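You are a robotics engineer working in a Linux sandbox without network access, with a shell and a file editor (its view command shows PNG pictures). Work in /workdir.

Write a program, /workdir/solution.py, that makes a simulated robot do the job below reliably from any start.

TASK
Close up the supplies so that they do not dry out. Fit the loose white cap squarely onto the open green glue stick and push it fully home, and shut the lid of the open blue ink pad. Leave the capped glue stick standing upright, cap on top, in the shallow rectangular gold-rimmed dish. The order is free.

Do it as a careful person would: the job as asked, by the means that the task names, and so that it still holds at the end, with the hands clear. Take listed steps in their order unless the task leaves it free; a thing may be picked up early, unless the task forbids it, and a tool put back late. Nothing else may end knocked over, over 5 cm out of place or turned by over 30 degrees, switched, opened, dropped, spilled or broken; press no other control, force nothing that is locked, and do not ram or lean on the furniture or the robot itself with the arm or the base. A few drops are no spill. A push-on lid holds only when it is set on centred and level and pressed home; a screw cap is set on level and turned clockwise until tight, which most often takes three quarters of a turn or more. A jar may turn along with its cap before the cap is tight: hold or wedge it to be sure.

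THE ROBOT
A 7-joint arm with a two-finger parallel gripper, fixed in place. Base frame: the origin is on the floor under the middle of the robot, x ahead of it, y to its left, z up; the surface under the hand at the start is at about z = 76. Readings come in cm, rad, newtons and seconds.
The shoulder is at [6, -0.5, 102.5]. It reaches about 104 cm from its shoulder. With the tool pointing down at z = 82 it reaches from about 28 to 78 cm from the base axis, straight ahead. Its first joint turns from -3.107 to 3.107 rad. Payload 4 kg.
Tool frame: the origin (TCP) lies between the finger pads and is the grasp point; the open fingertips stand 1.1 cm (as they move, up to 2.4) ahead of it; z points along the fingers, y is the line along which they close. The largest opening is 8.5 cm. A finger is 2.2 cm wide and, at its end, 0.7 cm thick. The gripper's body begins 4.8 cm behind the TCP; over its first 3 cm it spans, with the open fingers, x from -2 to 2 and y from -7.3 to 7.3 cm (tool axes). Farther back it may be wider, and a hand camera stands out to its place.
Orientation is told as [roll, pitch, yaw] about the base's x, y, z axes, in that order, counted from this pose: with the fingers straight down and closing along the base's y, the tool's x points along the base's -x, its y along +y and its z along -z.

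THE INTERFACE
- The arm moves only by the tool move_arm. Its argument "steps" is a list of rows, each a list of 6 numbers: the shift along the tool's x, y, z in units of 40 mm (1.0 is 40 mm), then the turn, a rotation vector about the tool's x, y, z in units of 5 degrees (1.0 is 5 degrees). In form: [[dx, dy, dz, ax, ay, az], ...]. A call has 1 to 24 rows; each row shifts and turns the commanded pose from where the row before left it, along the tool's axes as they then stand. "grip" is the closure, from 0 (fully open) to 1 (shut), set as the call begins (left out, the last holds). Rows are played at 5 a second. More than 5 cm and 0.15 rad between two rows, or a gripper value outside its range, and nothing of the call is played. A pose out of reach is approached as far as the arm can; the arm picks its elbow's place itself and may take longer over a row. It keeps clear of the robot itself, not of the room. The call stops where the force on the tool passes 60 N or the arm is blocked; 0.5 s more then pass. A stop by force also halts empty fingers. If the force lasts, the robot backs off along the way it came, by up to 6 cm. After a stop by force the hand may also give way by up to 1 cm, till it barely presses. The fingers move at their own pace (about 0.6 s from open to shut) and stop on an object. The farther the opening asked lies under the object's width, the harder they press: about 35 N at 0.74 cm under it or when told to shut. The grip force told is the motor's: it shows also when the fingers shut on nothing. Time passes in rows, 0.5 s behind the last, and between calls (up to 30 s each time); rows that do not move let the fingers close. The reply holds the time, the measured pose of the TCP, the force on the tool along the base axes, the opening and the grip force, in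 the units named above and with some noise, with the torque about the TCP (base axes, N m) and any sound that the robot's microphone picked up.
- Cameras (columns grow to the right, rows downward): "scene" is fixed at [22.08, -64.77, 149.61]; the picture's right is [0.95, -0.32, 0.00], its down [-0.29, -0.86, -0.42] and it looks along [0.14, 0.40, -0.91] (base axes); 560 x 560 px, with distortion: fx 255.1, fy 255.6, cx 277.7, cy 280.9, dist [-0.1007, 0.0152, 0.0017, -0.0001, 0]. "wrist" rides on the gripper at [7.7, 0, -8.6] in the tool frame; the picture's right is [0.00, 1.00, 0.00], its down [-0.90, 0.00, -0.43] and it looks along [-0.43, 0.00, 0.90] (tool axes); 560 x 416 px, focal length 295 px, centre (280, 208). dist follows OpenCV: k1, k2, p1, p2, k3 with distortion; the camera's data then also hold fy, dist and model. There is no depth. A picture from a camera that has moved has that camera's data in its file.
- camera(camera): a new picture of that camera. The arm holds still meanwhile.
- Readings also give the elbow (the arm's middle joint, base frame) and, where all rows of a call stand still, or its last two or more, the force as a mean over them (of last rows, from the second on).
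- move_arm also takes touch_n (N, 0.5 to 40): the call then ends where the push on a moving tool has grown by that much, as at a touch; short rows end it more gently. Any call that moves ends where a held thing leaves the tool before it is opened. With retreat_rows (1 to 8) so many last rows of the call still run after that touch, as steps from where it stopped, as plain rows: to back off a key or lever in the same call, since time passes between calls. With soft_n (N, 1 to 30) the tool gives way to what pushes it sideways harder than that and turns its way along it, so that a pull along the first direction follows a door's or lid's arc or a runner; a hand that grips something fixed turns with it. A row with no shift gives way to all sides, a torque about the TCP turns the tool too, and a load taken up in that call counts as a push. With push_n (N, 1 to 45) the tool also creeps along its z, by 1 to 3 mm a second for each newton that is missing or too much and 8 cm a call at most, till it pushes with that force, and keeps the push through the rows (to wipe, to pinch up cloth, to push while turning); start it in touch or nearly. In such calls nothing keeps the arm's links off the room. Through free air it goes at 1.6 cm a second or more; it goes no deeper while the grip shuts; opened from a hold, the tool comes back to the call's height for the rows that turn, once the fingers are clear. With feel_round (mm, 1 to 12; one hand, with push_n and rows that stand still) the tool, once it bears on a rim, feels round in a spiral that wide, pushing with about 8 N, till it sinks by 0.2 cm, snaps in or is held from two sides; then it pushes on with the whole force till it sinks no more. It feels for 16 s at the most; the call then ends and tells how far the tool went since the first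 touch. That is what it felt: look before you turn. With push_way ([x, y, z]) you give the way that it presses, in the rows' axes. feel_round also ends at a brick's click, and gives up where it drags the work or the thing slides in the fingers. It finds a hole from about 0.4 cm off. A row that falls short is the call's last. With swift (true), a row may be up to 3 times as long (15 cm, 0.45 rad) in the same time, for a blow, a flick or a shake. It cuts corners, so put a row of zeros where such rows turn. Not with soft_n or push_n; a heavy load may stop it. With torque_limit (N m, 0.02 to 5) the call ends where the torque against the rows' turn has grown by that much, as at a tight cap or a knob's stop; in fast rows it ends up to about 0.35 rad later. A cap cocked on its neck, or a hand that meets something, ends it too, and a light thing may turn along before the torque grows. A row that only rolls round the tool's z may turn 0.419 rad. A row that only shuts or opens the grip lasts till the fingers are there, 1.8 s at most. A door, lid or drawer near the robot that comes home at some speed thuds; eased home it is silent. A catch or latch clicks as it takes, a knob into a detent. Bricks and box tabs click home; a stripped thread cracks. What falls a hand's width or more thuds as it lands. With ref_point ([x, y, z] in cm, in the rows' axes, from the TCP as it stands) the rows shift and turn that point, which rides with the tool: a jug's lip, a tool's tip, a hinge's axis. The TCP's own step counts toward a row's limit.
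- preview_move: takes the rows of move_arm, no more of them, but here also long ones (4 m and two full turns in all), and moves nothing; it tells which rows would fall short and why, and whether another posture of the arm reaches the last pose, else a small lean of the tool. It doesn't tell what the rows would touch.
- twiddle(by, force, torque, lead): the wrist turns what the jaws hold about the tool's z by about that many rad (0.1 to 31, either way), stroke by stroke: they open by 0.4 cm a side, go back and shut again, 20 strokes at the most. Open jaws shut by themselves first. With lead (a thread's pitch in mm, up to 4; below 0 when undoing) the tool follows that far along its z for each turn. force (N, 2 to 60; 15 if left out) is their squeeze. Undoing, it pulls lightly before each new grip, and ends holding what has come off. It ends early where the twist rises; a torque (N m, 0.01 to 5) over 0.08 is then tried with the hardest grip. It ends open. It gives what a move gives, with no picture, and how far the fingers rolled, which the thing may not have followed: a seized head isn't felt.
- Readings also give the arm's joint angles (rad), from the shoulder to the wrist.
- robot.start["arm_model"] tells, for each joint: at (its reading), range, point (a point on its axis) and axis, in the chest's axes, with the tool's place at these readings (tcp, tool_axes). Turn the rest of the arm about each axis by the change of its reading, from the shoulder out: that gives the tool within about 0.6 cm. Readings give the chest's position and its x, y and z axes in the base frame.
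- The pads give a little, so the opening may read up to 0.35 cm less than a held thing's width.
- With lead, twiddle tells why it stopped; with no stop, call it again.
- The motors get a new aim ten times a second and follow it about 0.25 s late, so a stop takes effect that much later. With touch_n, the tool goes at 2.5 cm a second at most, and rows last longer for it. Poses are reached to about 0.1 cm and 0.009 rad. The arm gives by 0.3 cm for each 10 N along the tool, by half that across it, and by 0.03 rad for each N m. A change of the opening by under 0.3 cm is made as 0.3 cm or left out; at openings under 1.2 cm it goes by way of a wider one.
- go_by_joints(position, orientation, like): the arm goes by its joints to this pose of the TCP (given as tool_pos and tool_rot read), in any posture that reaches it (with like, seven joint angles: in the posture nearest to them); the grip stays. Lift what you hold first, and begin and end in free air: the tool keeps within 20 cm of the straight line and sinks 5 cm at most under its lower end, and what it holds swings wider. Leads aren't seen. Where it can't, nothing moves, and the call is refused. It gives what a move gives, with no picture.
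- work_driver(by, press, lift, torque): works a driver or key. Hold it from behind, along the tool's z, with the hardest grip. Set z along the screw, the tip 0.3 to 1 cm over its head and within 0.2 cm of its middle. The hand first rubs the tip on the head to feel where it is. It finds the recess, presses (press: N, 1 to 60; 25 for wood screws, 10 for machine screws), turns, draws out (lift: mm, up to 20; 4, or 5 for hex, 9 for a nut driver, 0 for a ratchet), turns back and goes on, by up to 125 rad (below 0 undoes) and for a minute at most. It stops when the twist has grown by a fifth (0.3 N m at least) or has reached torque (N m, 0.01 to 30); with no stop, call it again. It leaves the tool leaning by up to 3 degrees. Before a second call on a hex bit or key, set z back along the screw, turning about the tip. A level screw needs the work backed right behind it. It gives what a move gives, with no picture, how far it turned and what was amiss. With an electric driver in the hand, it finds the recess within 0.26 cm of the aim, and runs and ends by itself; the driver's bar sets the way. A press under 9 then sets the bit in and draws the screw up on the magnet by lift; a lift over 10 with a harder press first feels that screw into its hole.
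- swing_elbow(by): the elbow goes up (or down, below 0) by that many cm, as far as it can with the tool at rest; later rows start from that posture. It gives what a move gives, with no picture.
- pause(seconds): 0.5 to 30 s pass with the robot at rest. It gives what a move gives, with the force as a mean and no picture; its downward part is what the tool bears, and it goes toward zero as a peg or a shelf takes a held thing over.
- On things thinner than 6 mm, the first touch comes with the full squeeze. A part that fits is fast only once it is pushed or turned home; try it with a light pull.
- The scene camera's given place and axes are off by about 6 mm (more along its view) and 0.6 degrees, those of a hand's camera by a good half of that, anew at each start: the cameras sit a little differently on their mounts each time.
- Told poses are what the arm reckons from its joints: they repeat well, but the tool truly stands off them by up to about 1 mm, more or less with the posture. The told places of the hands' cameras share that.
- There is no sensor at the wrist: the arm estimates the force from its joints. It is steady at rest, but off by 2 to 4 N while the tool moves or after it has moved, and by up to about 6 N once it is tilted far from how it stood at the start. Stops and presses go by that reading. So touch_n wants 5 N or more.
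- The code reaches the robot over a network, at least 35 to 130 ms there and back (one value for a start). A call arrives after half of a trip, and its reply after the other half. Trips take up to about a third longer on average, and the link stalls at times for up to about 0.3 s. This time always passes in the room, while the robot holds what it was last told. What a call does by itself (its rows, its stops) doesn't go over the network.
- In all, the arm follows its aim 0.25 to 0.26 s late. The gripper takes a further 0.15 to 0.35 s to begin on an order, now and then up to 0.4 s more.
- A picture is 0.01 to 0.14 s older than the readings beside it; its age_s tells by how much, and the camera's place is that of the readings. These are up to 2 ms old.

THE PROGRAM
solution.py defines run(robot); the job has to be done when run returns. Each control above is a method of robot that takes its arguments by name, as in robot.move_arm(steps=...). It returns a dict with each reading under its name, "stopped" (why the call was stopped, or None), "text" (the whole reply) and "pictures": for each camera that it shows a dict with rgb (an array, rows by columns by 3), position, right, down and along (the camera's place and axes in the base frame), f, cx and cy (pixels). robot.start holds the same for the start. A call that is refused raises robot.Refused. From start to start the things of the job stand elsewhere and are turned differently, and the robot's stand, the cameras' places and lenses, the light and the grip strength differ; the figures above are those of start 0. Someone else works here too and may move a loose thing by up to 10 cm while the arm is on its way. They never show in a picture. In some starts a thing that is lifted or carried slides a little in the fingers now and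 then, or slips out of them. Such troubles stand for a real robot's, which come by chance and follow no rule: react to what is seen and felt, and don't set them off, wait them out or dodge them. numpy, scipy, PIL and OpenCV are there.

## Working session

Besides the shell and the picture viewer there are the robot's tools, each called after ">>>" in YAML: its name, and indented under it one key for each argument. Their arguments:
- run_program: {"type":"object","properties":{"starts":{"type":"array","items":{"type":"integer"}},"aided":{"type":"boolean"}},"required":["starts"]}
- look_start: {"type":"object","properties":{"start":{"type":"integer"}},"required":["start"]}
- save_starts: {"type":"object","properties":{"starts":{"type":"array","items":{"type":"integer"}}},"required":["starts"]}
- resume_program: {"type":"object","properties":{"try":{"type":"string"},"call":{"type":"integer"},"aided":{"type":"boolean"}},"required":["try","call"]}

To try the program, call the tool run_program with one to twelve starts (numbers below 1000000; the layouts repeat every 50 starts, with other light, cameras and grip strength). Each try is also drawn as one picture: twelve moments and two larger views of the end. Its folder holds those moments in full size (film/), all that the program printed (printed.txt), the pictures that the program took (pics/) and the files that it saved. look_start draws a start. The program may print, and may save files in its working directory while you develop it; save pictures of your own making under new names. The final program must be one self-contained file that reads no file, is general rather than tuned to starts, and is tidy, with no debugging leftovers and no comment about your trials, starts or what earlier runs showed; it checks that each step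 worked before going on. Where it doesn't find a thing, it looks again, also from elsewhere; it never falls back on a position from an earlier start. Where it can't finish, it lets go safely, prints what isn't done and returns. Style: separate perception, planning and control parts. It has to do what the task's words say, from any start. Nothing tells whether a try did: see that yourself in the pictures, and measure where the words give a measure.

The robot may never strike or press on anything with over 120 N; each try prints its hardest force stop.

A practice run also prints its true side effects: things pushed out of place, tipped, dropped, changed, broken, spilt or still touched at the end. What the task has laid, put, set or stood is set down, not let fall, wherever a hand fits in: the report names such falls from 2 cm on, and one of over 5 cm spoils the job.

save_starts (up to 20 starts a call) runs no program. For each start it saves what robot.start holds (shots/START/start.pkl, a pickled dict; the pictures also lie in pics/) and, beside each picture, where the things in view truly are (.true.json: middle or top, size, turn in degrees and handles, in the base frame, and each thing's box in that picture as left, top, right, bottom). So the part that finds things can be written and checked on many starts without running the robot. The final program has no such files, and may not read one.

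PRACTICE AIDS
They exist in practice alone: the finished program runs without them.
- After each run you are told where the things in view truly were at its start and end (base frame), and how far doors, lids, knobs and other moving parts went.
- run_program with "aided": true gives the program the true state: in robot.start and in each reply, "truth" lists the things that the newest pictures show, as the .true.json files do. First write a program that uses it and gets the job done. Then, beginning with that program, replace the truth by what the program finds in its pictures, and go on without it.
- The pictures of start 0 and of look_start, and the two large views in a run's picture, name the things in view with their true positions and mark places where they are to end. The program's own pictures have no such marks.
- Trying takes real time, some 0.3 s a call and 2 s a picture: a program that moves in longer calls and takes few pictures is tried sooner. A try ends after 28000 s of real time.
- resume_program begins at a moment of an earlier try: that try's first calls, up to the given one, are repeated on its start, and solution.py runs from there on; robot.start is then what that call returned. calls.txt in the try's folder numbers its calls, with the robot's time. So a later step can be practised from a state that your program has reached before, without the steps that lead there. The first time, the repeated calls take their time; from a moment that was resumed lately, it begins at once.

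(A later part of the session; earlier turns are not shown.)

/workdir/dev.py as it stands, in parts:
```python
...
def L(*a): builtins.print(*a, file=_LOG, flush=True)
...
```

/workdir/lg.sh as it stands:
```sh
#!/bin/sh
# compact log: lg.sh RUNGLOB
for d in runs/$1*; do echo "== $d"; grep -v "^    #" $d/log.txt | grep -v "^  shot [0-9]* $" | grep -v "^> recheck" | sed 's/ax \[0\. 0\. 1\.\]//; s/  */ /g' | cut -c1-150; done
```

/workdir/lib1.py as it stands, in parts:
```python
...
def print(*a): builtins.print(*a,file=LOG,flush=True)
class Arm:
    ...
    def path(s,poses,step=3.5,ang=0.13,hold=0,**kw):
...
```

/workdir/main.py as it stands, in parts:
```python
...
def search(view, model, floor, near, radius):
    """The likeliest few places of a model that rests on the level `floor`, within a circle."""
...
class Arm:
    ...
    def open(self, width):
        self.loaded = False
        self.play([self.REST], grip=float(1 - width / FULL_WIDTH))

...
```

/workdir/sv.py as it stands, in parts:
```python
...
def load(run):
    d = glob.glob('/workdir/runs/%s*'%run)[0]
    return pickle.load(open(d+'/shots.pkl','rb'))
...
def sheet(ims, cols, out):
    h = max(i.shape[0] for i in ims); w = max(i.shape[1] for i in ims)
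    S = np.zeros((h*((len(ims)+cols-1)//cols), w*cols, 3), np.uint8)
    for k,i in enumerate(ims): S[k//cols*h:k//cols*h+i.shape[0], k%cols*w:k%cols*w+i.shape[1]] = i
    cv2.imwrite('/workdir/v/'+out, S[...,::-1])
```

>>> run_program:
  starts: [405,411,418,421,430,436,442,448]
  aided: true

```text
start 405: the program ran to its end; ended at 789 s after 364 calls; force stops 0; side effects: none; picture: runs/042_start405/film.png
truly, at the start (base frame, cm): glue stick middle [40.1, 26.9, 80.1], turned -56.0 degrees; blue ink pad lid middle [75.0, 16.3, 80.5], turned to 110.1 degrees (shut 0.0, open 150.0); gold-rimmed dish middle [85.7, -35.9, 77.1], turned 180.0 degrees; white chipboard tag middle [44.0, -6.0, 76.1], turned 171.0 degrees; memories stamp middle [45.0, -18.0, 77.5], turned 175.0 degrees; brown chipboard tag middle [54.0, -6.0, 76.1], turned -173.0 degrees; hello stamp middle [55.0, -18.0, 77.5], turned -176.0 degrees; crepe glue eraser middle [33.0, -15.0, 76.5], turned -168.0 degrees; red marker cap middle [64.5, -2.0, 76.8], turned 166.0 degrees; red marker middle [65.9, 3.1, 76.8], turned 166.0 degrees; pencil middle [66.0, -18.0, 76.4], turned -92.0 degrees; red ink pad lid middle [39.0, -29.9, 77.6], turned to -0.0 degrees (shut 0.0, open 150.0); red ink pad middle [39.0, -30.0, 76.7], turned 180.0 degrees; glue stick cap middle [61.0, 18.0, 77.3], turned 180.0 degrees; gold button middle [74.8, -8.7, 76.8], turned -61.0 degrees
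truly, at the end (base frame, cm): blue ink pad lid middle [75.2, 22.2, 77.6], turned to -0.0 degrees (shut 0.0, open 150.0); gold-rimmed dish middle [85.7, -35.9, 77.1], turned 180.0 degrees; red marker middle [65.9, 3.1, 76.8], turned 166.0 degrees; blue ink pad middle [75.2, 22.0, 76.7], turned -180.0 degrees; red marker cap middle [64.5, -2.0, 76.8], turned 166.0 degrees; brown chipboard tag middle [54.0, -6.0, 76.1], turned -173.0 degrees; gold button middle [76.1, -2.8, 76.8], turned -146.0 degrees; white chipboard tag middle [44.0, -6.0, 76.1], turned 171.0 degrees; gold button middle [77.1, -3.5, 77.1], turned -27.0 degrees; gold button middle [78.1, -3.6, 77.4], turned 7.0 degrees; gold button middle [78.2, -3.1, 76.8], turned -163.0 degrees; gold button middle [76.9, -4.7, 76.8], turned -112.0 degrees; gold button middle [79.1, -3.9, 77.1], turned -44.0 degrees; clear charm box middle [77.2, -6.5, 77.6], turned 168.0 degrees; gold button middle [80.2, -3.6, 76.8], turned 180.0 degrees; gold button middle [78.9, -5.1, 76.8], turned -129.0 degrees
truly, parts that move: blue ink pad lid turns from 0 (shut) to 150 (open) degrees: 110.1 at the start, -0 to 110.1 on the way, -0 at the end; red ink pad lid turns from 0 (shut) to 150 (open) degrees: -0 at the start, -0 to -0 on the way, -0 at the end; spray cleaner trigger turns from 0 (shut) to 20 (open) degrees: -0 at the start, -0 to -0 on the way, -0 at the end; daylight lamp switch rocker turns from -7 (shut) to 7 (open) degrees: 7 at the start, 7 to 7 on the way, 7 at the end; bottom left embellishment cabinet drawer slides from 0 (shut) to 125 (open) mm: 0 at the start, 0 to 0 on the way, 0 at the end; trimmer rail turns from 0 (shut) to 100 (open) degrees: -0 at the start, -0 to -0 on the way, -0 at the end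; width stop slides from 0 (shut) to 90 (open) mm: 0 at the start, 0 to 0 on the way, 0 at the end
drop in carry_to_dish
Setback: what was held has slipped out.
Setback: what was held has slipped out.
Setback: what was held has slipped out.
Setback: what was held has slipped out.
Setback: what was held has slipped out.
Done.
t=789 calls=363 pics=63 cpu=148

start 411: the program ran to its end; ended at 1855 s after 826 calls; force stops 0; side effects: gold button tipped; gold button tipped; gold button tipped; gold button was pushed out of place; gold button was pushed out of place; charm box was pushed out of place; picture: runs/042_start411/film.png
truly, at the start (base frame, cm): glue stick middle [48.6, -22.9, 80.1], turned -179.0 degrees; blue ink pad lid middle [61.0, -45.1, 80.5], turned to 110.1 degrees (shut 0.0, open 150.0); gold-rimmed dish middle [29.8, -92.4, 77.1], turned 140.0 degrees; glue stick cap middle [52.3, -33.9, 77.3], turned 135.0 degrees
truly, at the end (base frame, cm): glue stick middle [28.2, -93.4, 80.8], turned -138.0 degrees; blue ink pad lid middle [66.5, -39.6, 77.6], turned to -0.0 degrees (shut 0.0, open 150.0); gold-rimmed dish middle [29.8, -92.4, 77.1], turned 140.0 degrees; gold button middle [56.3, -37.9, 76.8], turned -170.0 degrees; gold button middle [55.4, -38.8, 76.6], turned -4.0 degrees; gold button middle [54.4, -40.4, 76.6], turned -164.0 degrees; gold button middle [58.0, -39.1, 76.8], turned -96.0 degrees; gold button middle [56.4, -40.0, 76.7], turned 175.0 degrees; gold button middle [58.2, -40.3, 76.6], turned -166.0 degrees; clear charm box middle [55.7, -42.1, 77.4], turned 136.0 degrees; gold button middle [59.3, -40.6, 76.9], turned -166.0 degrees; gold button middle [59.7, -41.5, 76.6], turned 180.0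 degrees; blue ink pad middle [66.4, -39.6, 76.7], turned 120.0 degrees; gold button middle [41.3, -44.5, 76.2], turned 63.0 degrees; gold button middle [37.6, -44.9, 76.2], turned 152.0 degrees; red marker middle [43.7, -53.7, 76.8], turned -85.0 degrees
truly, parts that move: blue ink pad lid turns from 0 (shut) to 150 (open) degrees: 110.1 at the start, -0 to 110.1 on the way, -0 at the end; red ink pad lid turns from 0 (shut) to 150 (open) degrees: -0 at the start, -0 to -0 on the way, -0 at the end; trimmer rail turns from 0 (shut) to 100 (open) degrees: -0 at the start, -0 to -0 on the way, -0 at the end; width stop slides from 0 (shut) to 90 (open) mm: 0 at the start, 0 to 0 on the way, 0 at the end; swing-out ruler turns from 0 (shut) to 90 (open) degrees: 0 at the start, 0 to 0 on the way, 0 at the end
drop in carry_to_dish
Setback: what was held has slipped out.
Setback: the fingers met something on their way to the stick.
Setback: the fingers met something on their way to the stick.
Setback: the hand met something on its way.
Setback: the hand met something on its way.
Setback: the fingers met something on their way to the stick.
Setback: the stick is nowhere to be seen.
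Setback: the cap is no longer where it was.
Done.
t=1855 calls=826 pics=167 cpu=418

start 418: the program ran to its end; ended at 330 s after 149 calls; force stops 0; side effects: none; picture: runs/042_start418/film.png
truly, at the start (base frame, cm): glue stick middle [45.7, 14.5, 80.1], turned -26.0 degrees; blue ink pad lid middle [75.0, 16.3, 80.5], turned to 110.1 degrees (shut 0.0, open 150.0); gold-rimmed dish middle [85.7, -35.8, 77.1], turned 180.0 degrees; hello stamp middle [55.0, -18.0, 77.5], turned -176.0 degrees; memories stamp middle [45.0, -18.0, 77.5], turned 175.0 degrees; red ink pad lid middle [39.0, -29.9, 77.6], turned to -0.0 degrees (shut 0.0, open 150.0); red ink pad middle [39.0, -30.0, 76.7], turned -180.0 degrees; brown chipboard tag middle [54.0, -6.0, 76.1], turned -173.0 degrees; pencil middle [66.0, -18.0, 76.4], turned -92.0 degrees; white chipboard tag middle [44.0, -6.0, 76.1], turned 171.0 degrees; crepe glue eraser middle [33.0, -15.0, 76.5], turned -168.0 degrees; ball-tipped scoring stylus middle [67.1, -36.0, 76.4], turned 68.0 degrees; red marker cap middle [64.5, -2.0, 76.8], turned 166.0 degrees; gold button middle [74.8, -8.6, 76.8], turned -61.0 degrees; spray cleaner trigger middle [28.6, -54.3, 98.5], turned to -0.0 degrees (shut 0.0, open 20.0); red marker middle [65.9, 3.1, 76.8], turned 166.0 degrees
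truly, at the end (base frame, cm): blue ink pad lid middle [75.2, 22.2, 77.6], turned to -0.0 degrees (shut 0.0, open 150.0); red marker middle [65.9, 3.1, 76.8], turned 166.0 degrees; blue ink pad middle [75.2, 22.0, 76.7], turned 180.0 degrees; red marker cap middle [64.5, -2.0, 76.8], turned 166.0 degrees; brown chipboard tag middle [54.0, -6.0, 76.1], turned -173.0 degrees; gold button middle [76.1, -2.8, 76.8], turned -146.0 degrees; white chipboard tag middle [44.0, -6.0, 76.1], turned 171.0 degrees; gold button middle [77.1, -3.5, 77.1], turned -27.0 degrees; gold button middle [78.1, -3.6, 77.4], turned 7.0 degrees; gold button middle [78.2, -3.1, 76.8], turned -163.0 degrees; gold button middle [76.9, -4.6, 76.8], turned -112.0 degrees; gold button middle [79.1, -3.9, 77.1], turned -44.0 degrees; clear charm box middle [77.2, -6.5, 77.6], turned 168.0 degrees; gold button middle [80.2, -3.5, 76.8], turned -180.0 degrees; gold button middle [78.9, -5.0, 76.8], turned -129.0 degrees; gold button middle [77.3, -6.6, 76.8], turned -78.0 degrees
truly, parts that move: blue ink pad lid turns from 0 (shut) to 150 (open) degrees: 110.1 at the start, 0 to 110.1 on the way, -0 at the end; red ink pad lid turns from 0 (shut) to 150 (open) degrees: -0 at the start, -0 to -0 on the way, -0 at the end; spray cleaner trigger turns from 0 (shut) to 20 (open) degrees: -0 at the start, -0 to -0 on the way, -0 at the end; daylight lamp switch rocker turns from -7 (shut) to 7 (open) degrees: 7 at the start, 7 to 7 on the way, 7 at the end; bottom left embellishment cabinet drawer slides from 0 (shut) to 125 (open) mm: 0 at the start, 0 to 0 on the way, 0 at the end; trimmer rail turns from 0 (shut) to 100 (open) degrees: -0 at the start, -0 to -0 on the way, -0 at the end; width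 stop slides from 0 (shut) to 90 (open) mm: 0 at the start, 0 to 0 on the way, 0 at the end
drop in fit_cap
Setback: what was held has slipped out.
Done.
t=330 calls=149 pics=32 cpu=102

start 421: the program ran to its end; ended at 3619 s after 1719 calls; force stops 0; side effects: none; picture: runs/042_start421/film.png
truly, at the start (base frame, cm): glue stick middle [59.0, -44.7, 80.1], turned -39.0 degrees; blue ink pad lid middle [64.6, -48.6, 80.5], turned to 110.1 degrees (shut 0.0, open 150.0); gold-rimmed dish middle [35.2, -93.0, 77.1], turned 135.0 degrees
truly, at the end (base frame, cm): glue stick middle [59.0, -44.7, 80.1], turned -39.0 degrees; blue ink pad lid middle [68.8, -44.5, 77.6], turned to -0.0 degrees (shut 0.0, open 150.0); gold-rimmed dish middle [35.2, -93.0, 77.1], turned 135.0 degrees; glue stick cap middle [55.8, -38.0, 77.3], turned 143.0 degrees; blue ink pad middle [68.7, -44.6, 76.7], turned 135.0 degrees; red marker middle [48.8, -51.4, 76.8], turned 121.0 degrees; red marker cap middle [44.2, -54.1, 76.8], turned 121.0 degrees; brown chipboard tag middle [33.9, -49.5, 76.1], turned 142.0 degrees; clear charm box middle [50.0, -66.2, 77.6], turned 123.0 degrees; white chipboard tag middle [26.9, -42.4, 76.1], turned 126.0 degrees; gold button middle [46.8, -66.1, 76.8], turned -106.0 degrees; trimmer rail middle [54.1, -74.3, 77.8], turned to -0.0 degrees (shut 0.0, open 100.0); pencil middle [33.9, -66.5, 76.4], turned -137.0 degrees; hello stamp middle [26.2, -58.7, 77.5], turned 139.0 degrees; memories stamp middle [19.1, -51.6, 77.5], turned 130.0 degrees; black offcut middle [46.9, -76.0, 76.6], its own corners [[52.3, -74.6, 76.4], [43.8, -71.3, 76.3], [41.4, -77.5, 76.5], [50.0, -80.7, 76.5]], 100% lying open
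truly, parts that move: blue ink pad lid turns from 0 (shut) to 150 (open) degrees: 110.1 at the start, -0 to 110.1 on the way, -0 at the end; trimmer rail turns from 0 (shut) to 100 (open) degrees: -0 at the start, -0 to -0 on the way, -0 at the end
drop in fit_cap
Setback: what was held has slipped out.
Not done: the cap is not home; the glue stick does not stand in the dish.
t=3619 calls=1718 pics=326 cpu=496

start 430: the program ran to its end; ended at 320 s after 155 calls; force stops 0; side effects: none; picture: runs/042_start430/film.png
truly, at the start (base frame, cm): glue stick middle [39.1, 8.8, 80.1], turned 159.0 degrees; blue ink pad lid middle [75.0, 16.3, 80.5], turned to 110.1 degrees (shut 0.0, open 150.0); gold-rimmed dish middle [85.7, -35.9, 77.1], turned 180.0 degrees
truly, at the end (base frame, cm): glue stick middle [85.6, -37.4, 80.8], turned 110.0 degrees; blue ink pad lid middle [75.2, 22.2, 77.6], turned to -0.0 degrees (shut 0.0, open 150.0); gold-rimmed dish middle [85.7, -35.9, 77.1], turned 180.0 degrees; red marker middle [65.9, 3.1, 76.8], turned 166.0 degrees; blue ink pad middle [75.2, 22.0, 76.7], turned 180.0 degrees; red marker cap middle [64.5, -2.0, 76.8], turned 166.0 degrees; brown chipboard tag middle [54.0, -6.0, 76.1], turned -173.0 degrees; gold button middle [76.1, -2.8, 76.8], turned -146.0 degrees; white chipboard tag middle [44.0, -6.0, 76.1], turned 171.0 degrees; gold button middle [77.1, -3.5, 77.1], turned -27.0 degrees; gold button middle [78.1, -3.6, 77.4], turned 7.0 degrees; gold button middle [78.2, -3.1, 76.8], turned -163.0 degrees; gold button middle [76.9, -4.7, 76.8], turned -112.0 degrees; gold button middle [79.1, -3.9, 77.1], turned -44.0 degrees; clear charm box middle [77.2, -6.5, 77.6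], turned 168.0 degrees; gold button middle [80.2, -3.6, 76.8], turned 180.0 degrees
truly, parts that move: blue ink pad lid turns from 0 (shut) to 150 (open) degrees: 110.1 at the start, -0 to 110.1 on the way, -0 at the end; red ink pad lid turns from 0 (shut) to 150 (open) degrees: -0 at the start, -0 to -0 on the way, -0 at the end; spray cleaner trigger turns from 0 (shut) to 20 (open) degrees: -0 at the start, -0 to -0 on the way, -0 at the end; daylight lamp switch rocker turns from -7 (shut) to 7 (open) degrees: 7 at the start, 7 to 7 on the way, 7 at the end; top left embellishment cabinet drawer slides from 0 (shut) to 125 (open) mm: 0 at the start, 0 to 0 on the way, 0 at the end; middle left embellishment cabinet drawer slides from 0 (shut) to 125 (open) mm: 0 at the start, 0 to 0 on the way, 0 at the end; bottom left embellishment cabinet drawer slides from 0 (shut) to 125 (open) mm: 0 at the start, 0 to 0 on the way, 0 at the end; top middle embellishment cabinet drawer slides from 0 (shut) to 125 (open) mm: 0 at the start, 0 to 0 on the way, 0 at the end
drop in fit_cap
Setback: what was held has slipped out.
Done.
t=320 calls=155 pics=32 cpu=103

start 436: the program ran to its end; ended at 277 s after 132 calls; force stops 0; side effects: pencil was pushed out of place; picture: runs/042_start436/film.png
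truly, at the start (base frame, cm): glue stick middle [51.3, -12.7, 80.1], turned 179.0 degrees; blue ink pad lid middle [64.6, -41.5, 80.5], turned to 110.1 degrees (shut 0.0, open 150.0); gold-rimmed dish middle [35.2, -85.9, 77.1], turned 135.0 degrees
truly, at the end (base frame, cm): glue stick middle [33.9, -87.0, 80.8], turned 165.0 degrees; blue ink pad lid middle [68.8, -37.4, 77.6], turned to -0.0 degrees (shut 0.0, open 150.0); gold-rimmed dish middle [35.2, -85.9, 77.1], turned 135.0 degrees; ball-tipped scoring stylus middle [22.0, -72.9, 76.4], turned 23.0 degrees; glue stick cap middle [33.9, -87.0, 84.6], turned 137.0 degrees; camper card middle [40.4, -75.2, 76.6], its own corners [[46.7, -74.7, 76.5], [41.7, -69.0, 76.7], [34.0, -75.7, 76.5], [39.0, -81.4, 76.4]], 100% lying open; card with little trees middle [40.2, -76.1, 76.5], its own corners [[46.5, -75.2, 76.4], [41.2, -69.8, 76.6], [33.9, -76.9, 76.3], [39.2, -82.4, 76.3]], 100% lying open; peach striped card middle [41.0, -76.6, 76.3], its own corners [[47.3, -75.6, 76.3], [41.8, -70.3, 76.6], [34.7, -77.5, 76.3], [40.1, -82.9, 76.3]], 100% lying open; gold diamond charm middle [35.8, -82.7, 76.8], turned 160.0 degrees; pencil middle [30.6, -55.0, 76.4], turned -155.0 degrees; width stop middle [41.8, -80.4, 78.0], slid to 0.0 (shut 0.0, open 9.0); hello stamp middle [26.2, -51.6, 77.5], turned 139.0 degrees; black offcut middle [46.9, -69.0, 76.6], its own corners [[52.3, -67.5, 76.4], [43.8, -64.3, 76.3], [41.4, -70.4, 76.5], [50.0, -73.7, 76.5]], 100% lying open; gold aeroplane middle [38.0, -86.2, 76.8], turned 157.0 degrees; gold button middle [46.8, -59.0, 76.8], turned -106.0 degrees; clear charm box middle [50.0, -59.1, 77.6], turned 123.0 degrees
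truly, parts that move: blue ink pad lid turns from 0 (shut) to 150 (open) degrees: 110.1 at the start, -0 to 110.1 on the way, -0 at the end; red ink pad lid turns from 0 (shut) to 150 (open) degrees: -0 at the start, -0 to -0 on the way, -0 at the end; trimmer rail turns from 0 (shut) to 100 (open) degrees: -0 at the start, -0 to -0 on the way, -0 at the end; width stop slides from 0 (shut) to 90 (open) mm: 0 at the start, 0 to 0 on the way, 0 at the end
drop in carry_to_dish
Setback: what was held has slipped out.
Done.
t=277 calls=132 pics=28 cpu=80

start 442: the program ran to its end; ended at 288 s after 137 calls; force stops 0; side effects: none; picture: runs/042_start442/film.png
truly, at the start (base frame, cm): glue stick middle [55.8, -20.9, 80.1], turned 1.0 degrees; blue ink pad lid middle [64.6, -41.5, 80.5], turned to 110.1 degrees (shut 0.0, open 150.0); gold-rimmed dish middle [35.2, -85.9, 77.1], turned 135.0 degrees
truly, at the end (base frame, cm): glue stick middle [33.9, -86.8, 80.8], turned -43.0 degrees; blue ink pad lid middle [68.7, -37.4, 77.6], turned to -0.0 degrees (shut 0.0, open 150.0); gold-rimmed dish middle [35.2, -85.9, 77.1], turned 135.0 degrees; ball-tipped scoring stylus middle [22.0, -72.9, 76.4], turned 23.0 degrees; glue stick cap middle [33.9, -86.8, 84.6], turned 113.0 degrees; pencil middle [33.9, -59.4, 76.4], turned -137.0 degrees; camper card middle [40.4, -75.2, 76.6], its own corners [[46.7, -74.7, 76.5], [41.7, -69.0, 76.7], [34.0, -75.7, 76.5], [39.0, -81.4, 76.4]], 100% lying open; card with little trees middle [40.2, -76.1, 76.5], its own corners [[46.5, -75.2, 76.4], [41.2, -69.8, 76.6], [33.9, -76.9, 76.3], [39.2, -82.4, 76.3]], 100% lying open; peach striped card middle [41.0, -76.6, 76.3], its own corners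 [[47.3, -75.6, 76.3], [41.8, -70.3, 76.6], [34.7, -77.5, 76.3], [40.1, -82.9, 76.3]], 100% lying open; gold diamond charm middle [35.8, -82.7, 76.8], turned 160.0 degrees; width stop middle [41.8, -80.4, 78.0], slid to 0.0 (shut 0.0, open 9.0); hello stamp middle [26.2, -51.6, 77.5], turned 139.0 degrees; black offcut middle [46.9, -69.0, 76.6], its own corners [[52.3, -67.5, 76.4], [43.8, -64.3, 76.3], [41.4, -70.4, 76.5], [50.0, -73.7, 76.5]], 100% lying open; gold aeroplane middle [38.0, -86.2, 76.8], turned 157.0 degrees; clear charm box middle [50.0, -59.1, 77.6], turned 123.0 degrees; gold button middle [50.0, -59.4, 76.8], turned -123.0 degrees
truly, parts that move: blue ink pad lid turns from 0 (shut) to 150 (open) degrees: 110.1 at the start, -0 to 110.1 on the way, -0 at the end; red ink pad lid turns from 0 (shut) to 150 (open) degrees: -0 at the start, -0 to -0 on the way, -0 at the end; trimmer rail turns from 0 (shut) to 100 (open) degrees: -0 at the start, -0 to -0 on the way, -0 at the end; width stop slides from 0 (shut) to 90 (open) mm: 0 at the start, 0 to 0 on the way, 0 at the end
drop in carry_to_dish
Setback: what was held has slipped out.
Done.
t=288 calls=137 pics=28 cpu=81

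start 448: the program ran to its end; ended at 593 s after 269 calls; force stops 0; side effects: none; picture: runs/042_start448/film.png
truly, at the start (base frame, cm): glue stick middle [40.2, 22.5, 80.1], turned -53.0 degrees; blue ink pad lid middle [75.0, 16.3, 80.5], turned to 110.1 degrees (shut 0.0, open 150.0); gold-rimmed dish middle [85.7, -35.9, 77.1], turned 180.0 degrees; white chipboard tag middle [44.0, -6.0, 76.1], turned 171.0 degrees; brown chipboard tag middle [54.0, -6.0, 76.1], turned -173.0 degrees; red marker cap middle [64.5, -2.0, 76.8], turned 166.0 degrees; memories stamp middle [45.0, -18.0, 77.5], turned 175.0 degrees; red marker middle [65.9, 3.1, 76.8], turned 166.0 degrees; glue stick cap middle [61.0, 18.0, 77.3], turned 180.0 degrees; hello stamp middle [55.0, -18.0, 77.5], turned -176.0 degrees; crepe glue eraser middle [33.0, -15.0, 76.5], turned -168.0 degrees; pencil middle [66.0, -18.0, 76.4], turned -92.0 degrees; gold button middle [76.1, -2.8, 76.8], turned -146.0 degrees; gold button middle [74.8, -8.7, 76.8], turned -61.0 degrees; gold button middle [77.1, -3.5, 77.1], turned -27.0 degrees; gold button middle [76.9, -4.7, 76.8], turned -112.0 degrees
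truly, at the end (base frame, cm): glue stick middle [85.1, -37.4, 80.8], turned 126.0 degrees; blue ink pad lid middle [75.3, 22.2, 77.6], turned to -0.0 degrees (shut 0.0, open 150.0); gold-rimmed dish middle [85.7, -35.9, 77.1], turned 180.0 degrees; red marker middle [65.9, 3.1, 76.8], turned 166.0 degrees; blue ink pad middle [75.3, 22.0, 76.7], turned 180.0 degrees; red marker cap middle [64.5, -2.0, 76.8], turned 166.0 degrees; brown chipboard tag middle [54.0, -6.0, 76.1], turned -173.0 degrees; gold button middle [76.1, -2.8, 76.8], turned -146.0 degrees; white chipboard tag middle [44.0, -6.0, 76.1], turned 171.0 degrees; gold button middle [77.1, -3.5, 77.1], turned -27.0 degrees; gold button middle [78.1, -3.6, 77.4], turned 7.0 degrees; gold button middle [78.2, -3.1, 76.8], turned -163.0 degrees; gold button middle [76.9, -4.7, 76.8], turned -112.0 degrees; gold button middle [79.1, -3.9, 77.1], turned -44.0 degrees; clear charm box middle [77.2, -6.5, 77.6], turned 168.0 degrees; gold button middle [80.2, -3.6, 76.8], turned 180.0 degrees
truly, parts that move: blue ink pad lid turns from 0 (shut) to 150 (open) degrees: 110.1 at the start, -0 to 110.1 on the way, -0 at the end; red ink pad lid turns from 0 (shut) to 150 (open) degrees: -0 at the start, -0 to -0 on the way, -0 at the end; spray cleaner trigger turns from 0 (shut) to 20 (open) degrees: -0 at the start, -0 to -0 on the way, -0 at the end; daylight lamp switch rocker turns from -7 (shut) to 7 (open) degrees: 7 at the start, 7 to 7 on the way, 7 at the end; middle left embellishment cabinet drawer slides from 0 (shut) to 125 (open) mm: 0 at the start, 0 to 0 on the way, 0 at the end; bottom left embellishment cabinet drawer slides from 0 (shut) to 125 (open) mm: 0 at the start, 0 to 0 on the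 way, 0 at the end; trimmer rail turns from 0 (shut) to 100 (open) degrees: -0 at the start, -0 to -0 on the way, -0 at the end; width stop slides from 0 (shut) to 90 (open) mm: 0 at the start, 0 to 0 on the way, 0 at the end
drop in carry_to_dish
Setback: what was held has slipped out.
Setback: what was held has slipped out.
Setback: what was held has slipped out.
Done.
t=593 calls=269 pics=54 cpu=145
```

```bash
cd /workdir; ./lg.sh 042_start421 | grep -v "^> locate\|^> examine\|note stick" | sed -n 8,62p
```

```text
 note pad openpad q0.62 mid [ 67.43 -45.64 80.02] TRUE [68.6, -44.5, 76.7] tilt 0
 note pad openpad q0.55 mid [ 67.42 -45.67 80.02] TRUE [68.6, -44.5, 76.7] tilt 0
> check_lid
 note pad shutpad q0.87 mid [ 68.77 -44.38 77.67] TRUE [68.7, -44.6, 76.7] tilt 0
 note cap cap q0.87 mid [ 55.96 -37.37 77.35] TRUE [55.9, -37.5, 77.3] tilt 0
> fit_cap
> pick cap
 note cap cap q0.86 mid [ 55.91 -37.33 77.35] TRUE [55.9, -37.5, 77.3] tilt 0
 note cap cap q0.90 mid [ 55.9 -37.36 77.35] TRUE [55.9, -37.5, 77.3] tilt 0
> hover_over_stick
DROP
< hover_over_stick raised Setback('what was held has slipped out')
< fit_cap raised Setback('what was held has slipped out')
> free_hand
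 note cap cap q0.70 mid [ 54.1 -43.71 77.29] ax [ 0.53 -0.85 -0. ] TRUE [54.0, -43.9, 77.3] tilt 89
> stand_up cap
> pick cap
 note cap cap q0.93 mid [ 54.08 -43.72 77.29] ax [ 0.52 -0.85 -0. ] TRUE [54.0, -43.9, 77.3] tilt 89
 note cap cap q0.89 mid [ 54.07 -43.71 77.29] ax [ 0.52 -0.85 -0. ] TRUE [54.0, -43.9, 77.3] tilt 89
> lower_onto
 shot 18 held cap q0.69 mid [ 56.01 -37.99 79.46] ax [-0.6 -0.8 0. ] TRUE [55.9, -38.2, 79.5] tilt 91
< lower_onto True
> let_go
 note cap cap q0.84 mid [ 56.11 -37.68 77.29] ax [-0.59 -0.81 -0. ] TRUE [56.0, -38.1, 77.3] tilt 89
> stand_up cap
> pick cap
 note cap cap q0.55 mid [ 56.07 -37.93 77.29] ax [-0.59 -0.81 -0. ] TRUE [56.0, -38.1, 77.3] tilt 89
 note cap cap q0.59 mid [ 56.02 -37.99 77.29] ax [-0.59 -0.81 -0. ] TRUE [56.0, -38.1, 77.3] tilt 89
> lower_onto
 shot 25 held cap q0.80 mid [ 56. -37.99 79.53] ax [-0.6 -0.8 -0. ] TRUE [55.9, -38.1, 79.6] tilt 89
< lower_onto True
> let_go
 note cap cap q0.83 mid [ 56.13 -37.88 77.29] ax [-0.62 -0.79 0. ] TRUE [56.1, -38.2, 77.3] tilt 89
> stand_up cap
> pick cap
 note cap cap q0.55 mid [ 56.13 -38.04 77.29] ax [-0.59 -0.81 0. ] TRUE [56.1, -38.2, 77.3] tilt 89
 note cap cap q0.58 mid [ 56.15 -38.05 77.29] ax [-0.6 -0.8 0. ] TRUE [56.1, -38.2, 77.3] tilt 89
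> lower_onto
 shot 32 held cap q0.79 mid [ 55.97 -38.01 79.51] ax [-0.6 -0.8 0. ] TRUE [55.9, -38.2, 79.6] tilt 89
< lower_onto True
> let_go
 note cap cap q0.87 mid [ 55.99 -37.96 77.29] ax [-0.61 -0.8 0. ] TRUE [55.9, -38.2, 77.3] tilt 89
> stand_up cap
> pick cap
 note cap cap q0.57 mid [ 56.02 -38.1 77.29] ax [-0.59 -0.81 0. ] TRUE [55.9, -38.2, 77.3] tilt 89
 note cap cap q0.55 mid [ 56.04 -38.09 77.29] ax [-0.59 -0.81 0. ] TRUE [55.9, -38.2, 77.3] tilt 89
> lower_onto
 shot 39 held cap q0.80 mid [ 56.1 -38.03 79.66] ax [-0.6 -0.8 0. ] TRUE [56.1, -38.1, 79.7] tilt 89
< lower_onto True
> let_go
 note cap cap q0.75 mid [ 56.13 -38.3 77.29] ax [-0.57 -0.82 0. ] TRUE [56.0, -38.2, 77.3] tilt 89
> stand_up cap
> pick cap
 note cap cap q0.58 mid [ 56.09 -38.1 77.29] ax [-0.58 -0.81 0. ] TRUE [56.0, -38.2, 77.3] tilt 89
 note cap cap q0.57 mid [ 56.1 -38.07 77.29] ax [-0.59 -0.81 0. ] TRUE [56.0, -38.2, 77.3] tilt 89
```

```bash
cd /workdir; ./lg.sh 042_start411 | grep -v "^> locate\|^> examine" | sed -n 28,130p
```

```text
> lower_onto
 shot 19 held capped q0.69 mid [ 55.97 -33.98 82.97] TRUE [55.9, -33.9, 82.5] tilt 0
 shot 20 held capped q0.67 mid [ 56.01 -34.01 80.66] TRUE [56.0, -34.0, 80.2] tilt 0
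< lower_onto True
> let_go
 note stick capped q0.58 mid [ 55.91 -33.93 80.68] TRUE [55.9, -34.0, 80.1] tilt 0
> carry_to_dish
> pick stick
 note stick capped q0.55 mid [ 55.88 -33.94 80.68] TRUE [55.9, -34.0, 80.1] tilt 0
 note stick capped q0.46 mid [ 55.9 -33.97 80.68] TRUE [55.9, -34.0, 80.1] tilt 0
DROP
< locate raised Setback('what was held has slipped out')
< carry_to_dish raised Setback('what was held has slipped out')
> free_hand
 note stick capped q0.88 mid [ 41. -59.88 77.22] ax [-0.83 -0.56 0. ] TRUE [41.4, -59.6, 77.3] tilt 90
> stand_up stick
> pick stick
 note stick capped q0.77 mid [ 41.08 -59.88 77.22] ax [-0.83 -0.55 0. ] TRUE [41.4, -59.6, 77.3] tilt 90
 note stick capped q0.74 mid [ 41.05 -59.89 77.22] ax [-0.83 -0.55 0. ] TRUE [41.4, -59.6, 77.3] tilt 90
> lower_onto
 shot 28 held capped q0.84 mid [ 47.83 -43.92 79.13] ax [-0.73 -0.69 0. ] SLID TRUE [48.1, -43.6, 79.2] tilt 90
 shot 29 held capped q0.82 mid [ 47.95 -44.04 79.41] ax [-0.73 -0.69 0. ] TRUE [48.2, -43.8, 79.5] tilt 90
< lower_onto True
> let_go
 note stick capped q0.89 mid [ 47.79 -44.04 77.15] ax [-0.72 -0.7 0. ] TRUE [48.1, -43.7, 77.3] tilt 90
> stand_up stick
> pick stick
 note stick capped q0.77 mid [ 47.88 -43.96 77.15] ax [-0.71 -0.7 0. ] TRUE [48.1, -43.7, 77.3] tilt 90
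 note stick capped q0.80 mid [ 47.9 -43.96 77.15] ax [-0.72 -0.7 0. ] TRUE [48.1, -43.7, 77.3] tilt 90
< pick raised Blocked('the fingers met something on their way to the stick')
< stand_up raised Blocked('the fingers met something on their way to the stick')
> free_hand
 note stick capped q0.90 mid [ 47.75 -43.99 77.14] ax [-0.72 -0.7 0. ] TRUE [48.1, -43.7, 77.3] tilt 90
> stand_up stick
> pick stick
 note stick capped q0.75 mid [ 47.84 -43.95 77.14] ax [-0.72 -0.7 0. ] TRUE [48.1, -43.7, 77.3] tilt 90
 note stick capped q0.68 mid [ 47.86 -43.97 77.14] ax [-0.72 -0.69 0. ] TRUE [48.1, -43.7, 77.3] tilt 90
< pick raised Blocked('the fingers met something on their way to the stick')
< stand_up raised Blocked('the fingers met something on their way to the stick')
> free_hand
 note stick capped q0.88 mid [ 47.7 -43.91 77.24] ax [-0.72 -0.69 0. ] TRUE [48.1, -43.6, 77.3] tilt 89
> stand_up stick
> shove stick
< shove raised Blocked('the hand met something on its way')
< stand_up raised Blocked('the hand met something on its way')
> free_hand
 note stick capped q0.90 mid [ 47.73 -43.99 77.16] ax [-0.72 -0.69 0. ] TRUE [48.1, -43.7, 77.3] tilt 90
> stand_up stick
> shove stick
 note stick capped q0.89 mid [ 50.08 -40.11 77.11] ax [-0.71 -0.7 0. ] TRUE [50.4, -39.8, 77.3] tilt 90
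> stand_up stick
> pick stick
 note stick capped q0.76 mid [ 50.23 -40. 77.11] ax [-0.71 -0.7 0. ] TRUE [50.4, -39.8, 77.3] tilt 90
 note stick capped q0.81 mid [ 50.22 -40.02 77.11] ax [-0.71 -0.7 0. ] TRUE [50.4, -39.8, 77.3] tilt 90
> lower_onto
< lower_onto raised Blocked('the hand met something on its way')
< stand_up raised Blocked('the hand met something on its way')
> free_hand
 shot 46 held capped q0.56 mid [ 44.44 -48.76 85.22] ax [ 0.01 -0.02 1. ] SLID TRUE [44.1, -48.4, 85.6] tilt 0
> lower_onto
 shot 47 held capped q0.48 mid [ 50.28 -39.92 79.38] ax [-0.71 -0.7 0. ] TRUE [50.1, -40.1, 79.8] tilt 89
< lower_onto True
> let_go
 note stick open q0.81 mid [ 49.76 -39.05 77.1 ] ax [-0.66 -0.75 0. ] TRUE [49.8, -39.1, 77.2] tilt 90
> stand_up stick
> pick stick
 note stick open q0.69 mid [ 49.86 -39. 77.1 ] ax [-0.66 -0.75 0. ] TRUE [49.8, -39.1, 77.2] tilt 90
 note stick open q0.70 mid [ 49.86 -39. 77.1 ] ax [-0.65 -0.76 0. ] TRUE [49.8, -39.1, 77.2] tilt 90
< pick raised Blocked('the fingers met something on their way to the stick')
< stand_up raised Blocked('the fingers met something on their way to the stick')
> free_hand
 note stick open q0.81 mid [ 49.76 -39.08 77.04] ax [-0.66 -0.75 0. ] TRUE [49.8, -39.1, 77.2] tilt 90
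> stand_up stick
> shove stick
 note stick open q0.62 mid [ 47.09 -42.18 77.67] ax [ 0.68 0.69 -0.22] TRUE [47.1, -42.4, 77.2] tilt 90
> stand_up stick
> pick stick
 note stick open q0.36 mid [ 47.33 -42.06 77.67] ax [ 0.66 0.71 -0.22] TRUE [47.1, -42.4, 77.2] tilt 90
 note stick open q0.32 mid [ 47.32 -42.1 77.67] ax [ 0.65 0.73 -0.22] TRUE [47.1, -42.4, 77.2] tilt 90
> lower_onto
 shot 58 held open q0.19 mid [ 48.05 -44.01 79.44] ax [0.72 0.69 0. ] TRUE [47.9, -44.1, 79.2] tilt 117
< lower_onto True
> let_go
< examine None
< examine None
< locate raised Missing('the stick is nowhere to be seen')
> free_hand
 note stick open q0.78 mid [ 46.63 -43.24 77.11] ax [-0.55 -0.83 -0. ] TRUE [46.6, -43.3, 77.3] tilt 90
> stand_up stick
> pick stick
 note stick open q0.57 mid [ 46.8 -43.06 77.11] ax [-0.56 -0.83 -0. ] TRUE [46.6, -43.3, 77.3] tilt 90
 note stick open q0.53 mid [ 46.81 -43.08 77.11] ax [-0.55 -0.83 -0. ] TRUE [46.6, -43.3, 77.3] tilt 90
> lower_onto
 shot 109 held open q0.69 mid [ 48.06 -44.09 82.11] ax [ 0.01 -0.01 1. ] SLID TRUE [47.9, -43.9, 82.7] tilt 0
 shot 110 held open q0.67 mid [ 47.96 -43.96 82.31] ax [ 0.01 -0. 1. ] TRUE [47.8, -43.7, 82.9] tilt 1
 shot 111 held open q0.59 mid [ 47.99 -44.02 79.57] TRUE [47.8, -43.8, 80.2] tilt 1
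< lower_onto True
> let_go
 note stick open q0.46 mid [ 47.81 -43.89 80.15] TRUE [47.8, -43.8, 80.1] tilt 0
 note cap cap q0.88 mid [ 45.77 -39.05 77.29] ax [-0.48 -0.87 0. ] TRUE [45.8, -39.2, 77.3] tilt 89
> stand_up cap
> pick cap
 note cap cap q0.94 mid [ 45.82 -39.11 77.29] ax [-0.5 -0.87 0. ] TRUE [45.8, -39.2, 77.3] tilt 89
```

```bash
cd /workdir; export OMP_NUM_THREADS=1; cat > /tmp/v.py <<'E'
import sys; sys.path.insert(0,'/workdir')
from sv import *
S=load('042_start411')
ims=[]
for k in (26,28,31,32,33,34,37,43,44,45,46,47):
    im=S[k]['picture']['rgb'].copy(); cv2.putText(im,str(k),(5,25),0,.8,(255,0,0),2); ims.append(cv2.resize(im,(420,312)))
sheet(ims,4,'a.png')
E
python /tmp/v.py; awk '/DROP/{f=1} f' runs/042_start411/log.txt | grep -B3 "raised Blocked" | grep "^    #" | cut -c1-200 | head -20
```

```text
    #162 move n=7 {'touch_n': 8.0} [46.72, -45.21, 81.11] F [1.3, 1.1, 0.5] w 5.12 0.0 q [-1.04, 1.0, -0.0, 1.11, -0.45, 1.17, -1.12] t 344.6 stopped in row 4: the force on the tool changed by as much
    #163 move n=3  [46.68, -45.2, 81.13] F [1.5, -0.5, 2.3] w 5.15 0.4 q [-1.04, 1.0, 0.0, 1.1, -0.44, 1.19, -1.13] t 345.7   
    #182 move n=7 {'touch_n': 8.0} [46.08, -45.74, 80.8] F [0.1, 0.3, 3.7] w 5.15 0.1 q [-0.83, 0.92, 0.05, 1.18, -0.05, 1.03, -1.49] t 382.0 stopped in row 4: the force on the tool changed by as much
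    #183 move n=3  [46.01, -45.69, 80.86] F [-0.2, 0.1, 2.6] w 5.15 0.1 q [-0.83, 0.93, 0.05, 1.17, -0.05, 1.04, -1.49] t 383.2   
    #202 move n=17 {'touch_n': 12.0} [52.47, -38.57, 83.02] F [1.2, -2.1, 1.2] w 0.0 31.6 q [-0.65, 0.72, 0.03, 1.64, 0.06, 0.45, -0.18] t 422.2   
    #203 move n=11 {'touch_n': 6.0} [52.43, -38.56, 80.59] F [0.5, -0.2, 1.0] w 0.0 31.6 q [-0.65, 0.76, 0.03, 1.65, 0.06, 0.39, -0.18] t 424.2 stopped in row 7: the force on the tool changed by as mu
    #204 move n=3  [52.45, -38.58, 80.64] F [0.6, 0.0, 1.1] w 0.0 31.5 q [-0.65, 0.76, 0.03, 1.65, 0.06, 0.39, -0.18] t 425.4   
    #253 move n=2  [42.86, -46.54, 97.94] F [1.5, -2.9, -0.3] w 2.77 34.9 q [-0.89, 0.48, 0.01, 2.28, 0.0, -0.77, -0.01] t 545.5   
    #254 move n=17 {'touch_n': 12.0} [42.96, -46.72, 84.58] F [1.2, -1.1, 1.6] w 2.77 34.8 q [-0.89, 0.92, 0.03, 2.3, 0.03, -1.24, -0.03] t 552.1 stopped in row 16: the force on the tool changed by as
    #255 move n=3  [42.96, -46.72, 84.58] F [1.5, -0.9, 1.1] w 2.77 34.7 q [-0.89, 0.92, 0.03, 2.3, 0.03, -1.24, -0.03] t 553.2   
    #287 move n=7 {'touch_n': 8.0} [49.89, -39.08, 80.72] F [1.3, -1.0, 0.0] w 5.15 0.5 q [-0.72, 0.88, 0.02, 1.28, -0.02, 0.97, -1.55] t 631.7 stopped in row 5: the force on the tool changed by as mu
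    #288 move n=3  [49.81, -39.02, 80.66] F [1.2, -1.5, 0.3] w 5.15 0.2 q [-0.71, 0.89, 0.02, 1.27, -0.01, 0.99, -1.55] t 632.9   
```

View /workdir/v/a.png

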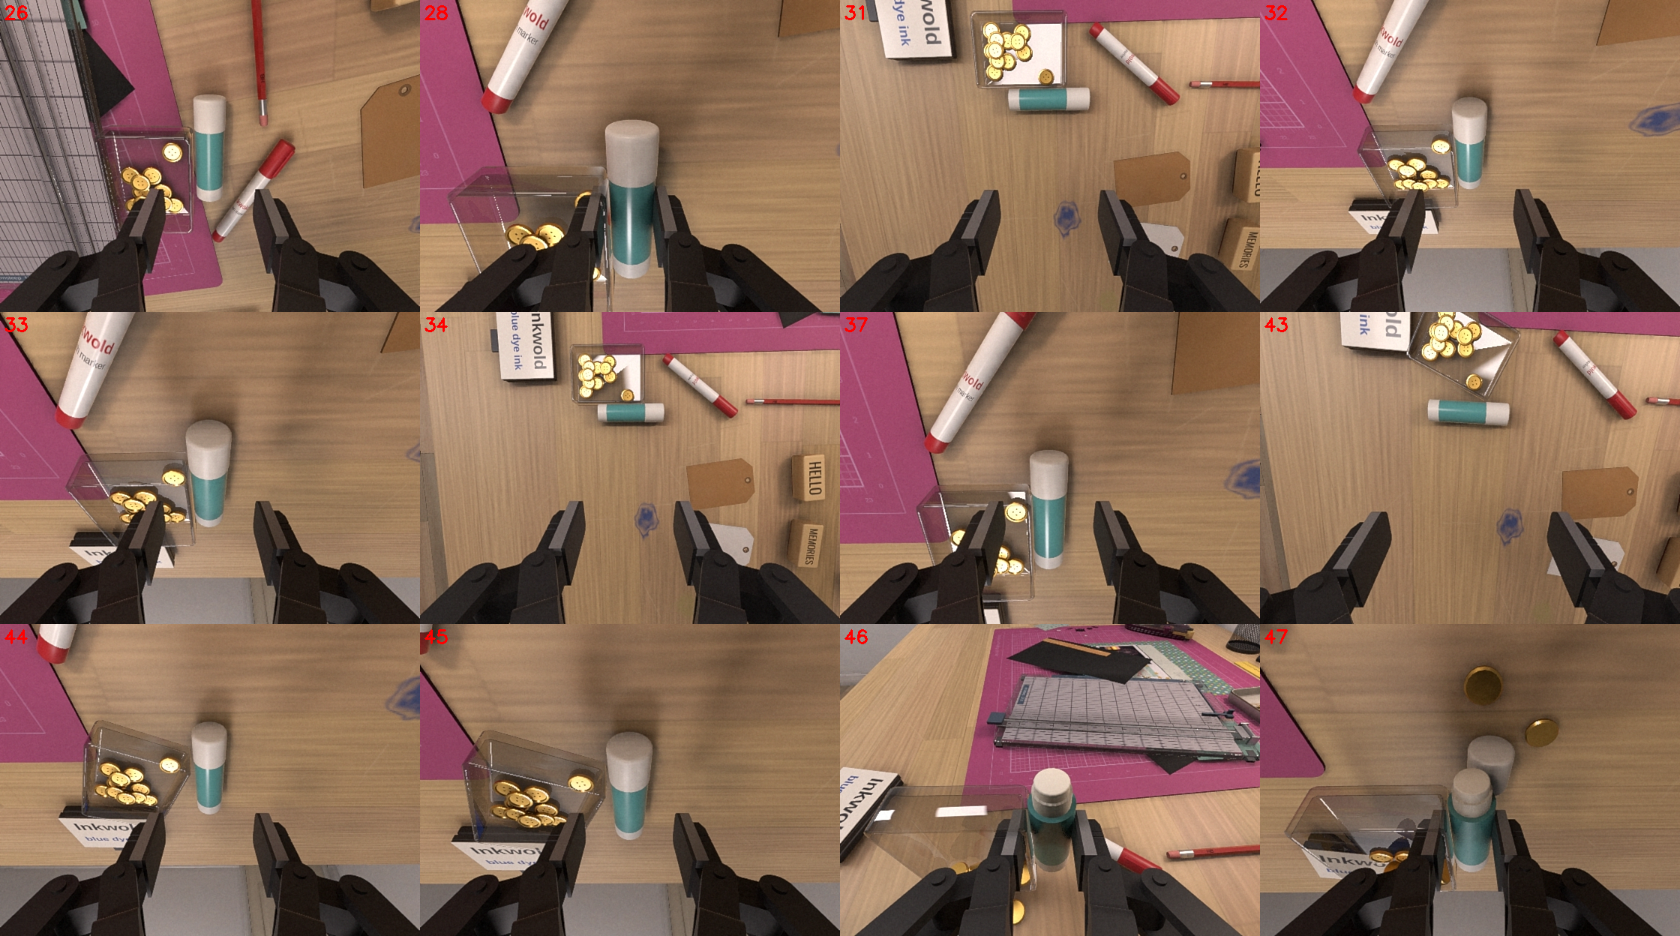

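```bash
cd /workdir; export OMP_NUM_THREADS=1; cat > /tmp/w.py <<'E'
import glob,re,collections
W=collections.defaultdict(list)
for d in sorted(glob.glob('runs/0[234]*_start*/log.txt')):
    name=None; L=open(d).read().split('\n')
    for i,l in enumerate(L):
        if l.startswith('> pick'): name=l.split()[2]; 
        if l.startswith('> take_by_cap'): pass
        if "{'grip': 0.8}" in l and name and i+1<len(L):
            m=re.search(r' w ([\d.]+) ([\d.]+)',L[i+1])
            if m: W[name].append((float(m.group(1)),d[5:-8])); name=None
for k,v in W.items():
    c=collections.Counter(round(x,2) for x,_ in v); print(k,sorted(c.items()))
    print([x for x in v if x[0]>2.62])
E
python /tmp/w.py; cat > /tmp/v.py <<'E'
import sys; sys.path.insert(0,'/workdir')
from sv import *
S=load('042_start436')
for k,s in enumerate(S): print(k,s['n'],s['truth'].get('pencil',{}).get('centre'),s['truth'].get('glue stick',{}).get('centre'))
E
python /tmp/v.py | tail -14; ./lg.sh 042_start436 | grep -v "^> locate\|^> examine" | tail -28
```

```text
cap [(1.73, 2), (2.55, 4), (2.56, 6), (2.57, 2), (2.6, 4), (2.61, 5), (2.62, 5), (2.63, 14), (2.64, 61), (2.65, 12), (2.67, 9), (2.68, 2), (2.69, 4)]
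[(2.65, '020_start12'), (2.69, '020_start12'), (2.65, '020_start12'), (2.65, '020_start12'), (2.64, '020_start13'), (2.64, '020_start23'), (2.63, '020_start26'), (2.63, '020_start37'), (2.63, '020_start37'), (2.63, '020_start37'), (2.64, '020_start41'), (2.64, '020_start41'), (2.64, '020_start41'), (2.64, '021_start14'), (2.65, '021_start17'), (2.68, '021_start21'), (2.65, '021_start21'), (2.68, '021_start21'), (2.65, '021_start21'), (2.65, '021_start35'), (2.65, '022_start16'), (2.63, '022_start22'), (2.64, '025_start28'), (2.64, '025_start31'), (2.67, '025_start32'), (2.64, '025_start34'), (2.63, '029_start36'), (2.64, '029_start38'), (2.64, '029_start39'), (2.64, '029_start45'), (2.63, '029_start46'), (2.64, '029_start48'), (2.64, '031_start204'), (2.64, '031_start204'), (2.64, '031_start204'), (2.64, '031_start204'), (2.64, '031_start204'), (2.64, '031_start204'), (2.64, '031_start204'), (2.63, '039_start301'), (2.65, '039_start302'), (2.65, '039_start303'), (2.64, '039_start304'), (2.64, '039_start304'), (2.63, '040_start347'), (2.63, '040_start347'), (2.63, '040_start347'), (2.64, '041_start300'), (2.63, '041_start321'), (2.65, '041_start349'), (2.64, '042_start405'), (2.63, '042_start411'), (2.69, '042_start411'), (2.69, '042_start411'), (2.69, '042_start411'), (2.63, '042_start411'), (2.64, '042_start418'), (2.64, '042_start418'), (2.67, '042_start421'), (2.64, '042_start421'), (2.64, '042_start421'), (2.67, '042_start421'), (2.64, '042_start421'), (2.64, '042_start421'), (2.64, '042_start421'), (2.64, '042_start421'), (2.64, '042_start421'), (2.67, '042_start421'), (2.64, '042_start421'), (2.64, '042_start421'), (2.64, '042_start421'), (2.64, '042_start421'), (2.64, '042_start421'), (2.64, '042_start421'), (2.64, '042_start421'), (2.64, '042_start421'), (2.64, '042_start421'),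 (2.67, '042_start421'), (2.64, '042_start421'), (2.64, '042_start421'), (2.67, '042_start421'), (2.64, '042_start421'), (2.67, '042_start421'), (2.64, '042_start421'), (2.64, '042_start421'), (2.67, '042_start421'), (2.64, '042_start421'), (2.64, '042_start421'), (2.67, '042_start421'), (2.64, '042_start421'), (2.64, '042_start421'), (2.64, '042_start421'), (2.64, '042_start421'), (2.64, '042_start421'), (2.64, '042_start421'), (2.64, '042_start421'), (2.64, '042_start421'), (2.64, '042_start421'), (2.64, '042_start430'), (2.64, '042_start430'), (2.64, '042_start436'), (2.65, '042_start448')]
stick [(2.23, 1), (2.27, 1), (2.33, 1), (2.35, 1), (2.43, 2), (2.44, 4), (2.45, 5), (2.47, 28), (2.48, 137), (2.49, 34), (2.5, 1), (2.51, 19), (2.52, 13), (2.53, 2), (2.55, 7), (2.56, 11), (2.57, 4), (2.58, 1), (2.59, 5), (2.6, 7), (2.61, 1), (2.62, 1), (2.64, 2), (2.65, 3), (2.68, 1), (2.77, 2), (2.96, 1), (3.0, 1)]
[(2.64, '021_start14'), (2.65, '021_start17'), (2.68, '021_start21'), (2.65, '021_start35'), (2.65, '024_start16'), (3.0, '025_start34'), (2.96, '025_start34'), (2.64, '037_start123441'), (2.77, '042_start411'), (2.77, '042_start411')]
14 69 [33.9, -59.4, 76.4] [51.1, -13.3, 82.5]
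15 73 [33.9, -59.4, 76.4] [59.9, -28.0, 82.4]
16 76 [33.9, -59.4, 76.4] [59.8, -27.9, 80.2]
17 82 [33.9, -59.4, 76.4] [59.8, -27.9, 80.1]
18 88 [33.9, -59.4, 76.4] [59.8, -27.9, 80.1]
19 90 [33.9, -59.4, 76.4] [59.8, -27.9, 80.1]
20 100 [30.6, -55.0, 76.4] [30.3, -65.5, 80.1]
21 106 [30.6, -55.0, 76.4] [30.3, -65.5, 80.1]
22 108 [30.6, -55.0, 76.4] [30.3, -65.5, 80.1]
23 114 [30.6, -55.0, 76.4] [28.3, -67.4, 87.0]
24 118 [30.6, -55.0, 76.4] [33.9, -87.1, 82.9]
25 121 [30.6, -55.0, 76.4] [33.9, -87.0, 80.8]
26 127 [30.6, -55.0, 76.4] [33.9, -87.0, 80.8]
27 132 [30.6, -55.0, 76.4] [33.9, -87.0, 80.8]
> lower_onto
 shot 15 held capped q0.67 mid [ 59.98 -27.95 82.86] ax [ 0.01 -0. 1. ] TRUE [59.9, -28.0, 82.4] tilt 0
 shot 16 held capped q0.65 mid [ 59.91 -27.92 80.65] ax [ 0.01 -0. 1. ] TRUE [59.8, -27.9, 80.2] tilt 0
< lower_onto True
> let_go
 note stick capped q0.63 mid [ 60.05 -28.13 80.68] TRUE [59.8, -27.9, 80.1] tilt 0
> carry_to_dish
> pick stick
 note stick capped q0.52 mid [ 59.94 -27.99 80.68] TRUE [59.8, -27.9, 80.1] tilt 0
 note stick capped q0.47 mid [ 59.93 -27.97 80.68] TRUE [59.8, -27.9, 80.1] tilt 0
DROP
< locate raised Setback('what was held has slipped out')
< carry_to_dish raised Setback('what was held has slipped out')
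> free_hand
 note stick capped q0.67 mid [ 30.31 -65.8 80.68] TRUE [30.3, -65.5, 80.1] tilt 0
> carry_to_dish
> pick stick
 note stick capped q0.62 mid [ 30.34 -65.69 80.68] TRUE [30.3, -65.5, 80.1] tilt 0
 note stick capped q0.48 mid [ 30.39 -65.62 80.68] TRUE [30.3, -65.5, 80.1] tilt 0
 shot 23 held capped q0.62 mid [ 28.38 -67.5 87.55] TRUE [28.3, -67.4, 87.0] tilt 0
 note dish dish q0.64 mid [ 35.22 -86.32 77.95] TRUE [35.2, -85.9, 77.1] tilt 0
> lower_onto
 shot 24 held capped q0.62 mid [ 34.05 -87.15 83.45] ax [ 0. -0. 1.] TRUE [33.9, -87.1, 82.9] tilt 0
 shot 25 held capped q0.67 mid [ 34. -87.14 81.38] ax [0. 0.01 1. ] TRUE [33.9, -87.0, 80.8] tilt 0
< lower_onto True
> let_go
 note stick capped q0.66 mid [ 33.98 -87.41 81.27] TRUE [33.9, -87.0, 80.8] tilt 0
 note dish dish q0.50 mid [ 35.21 -86.22 77.95] TRUE [35.2, -85.9, 77.1] tilt 0
```

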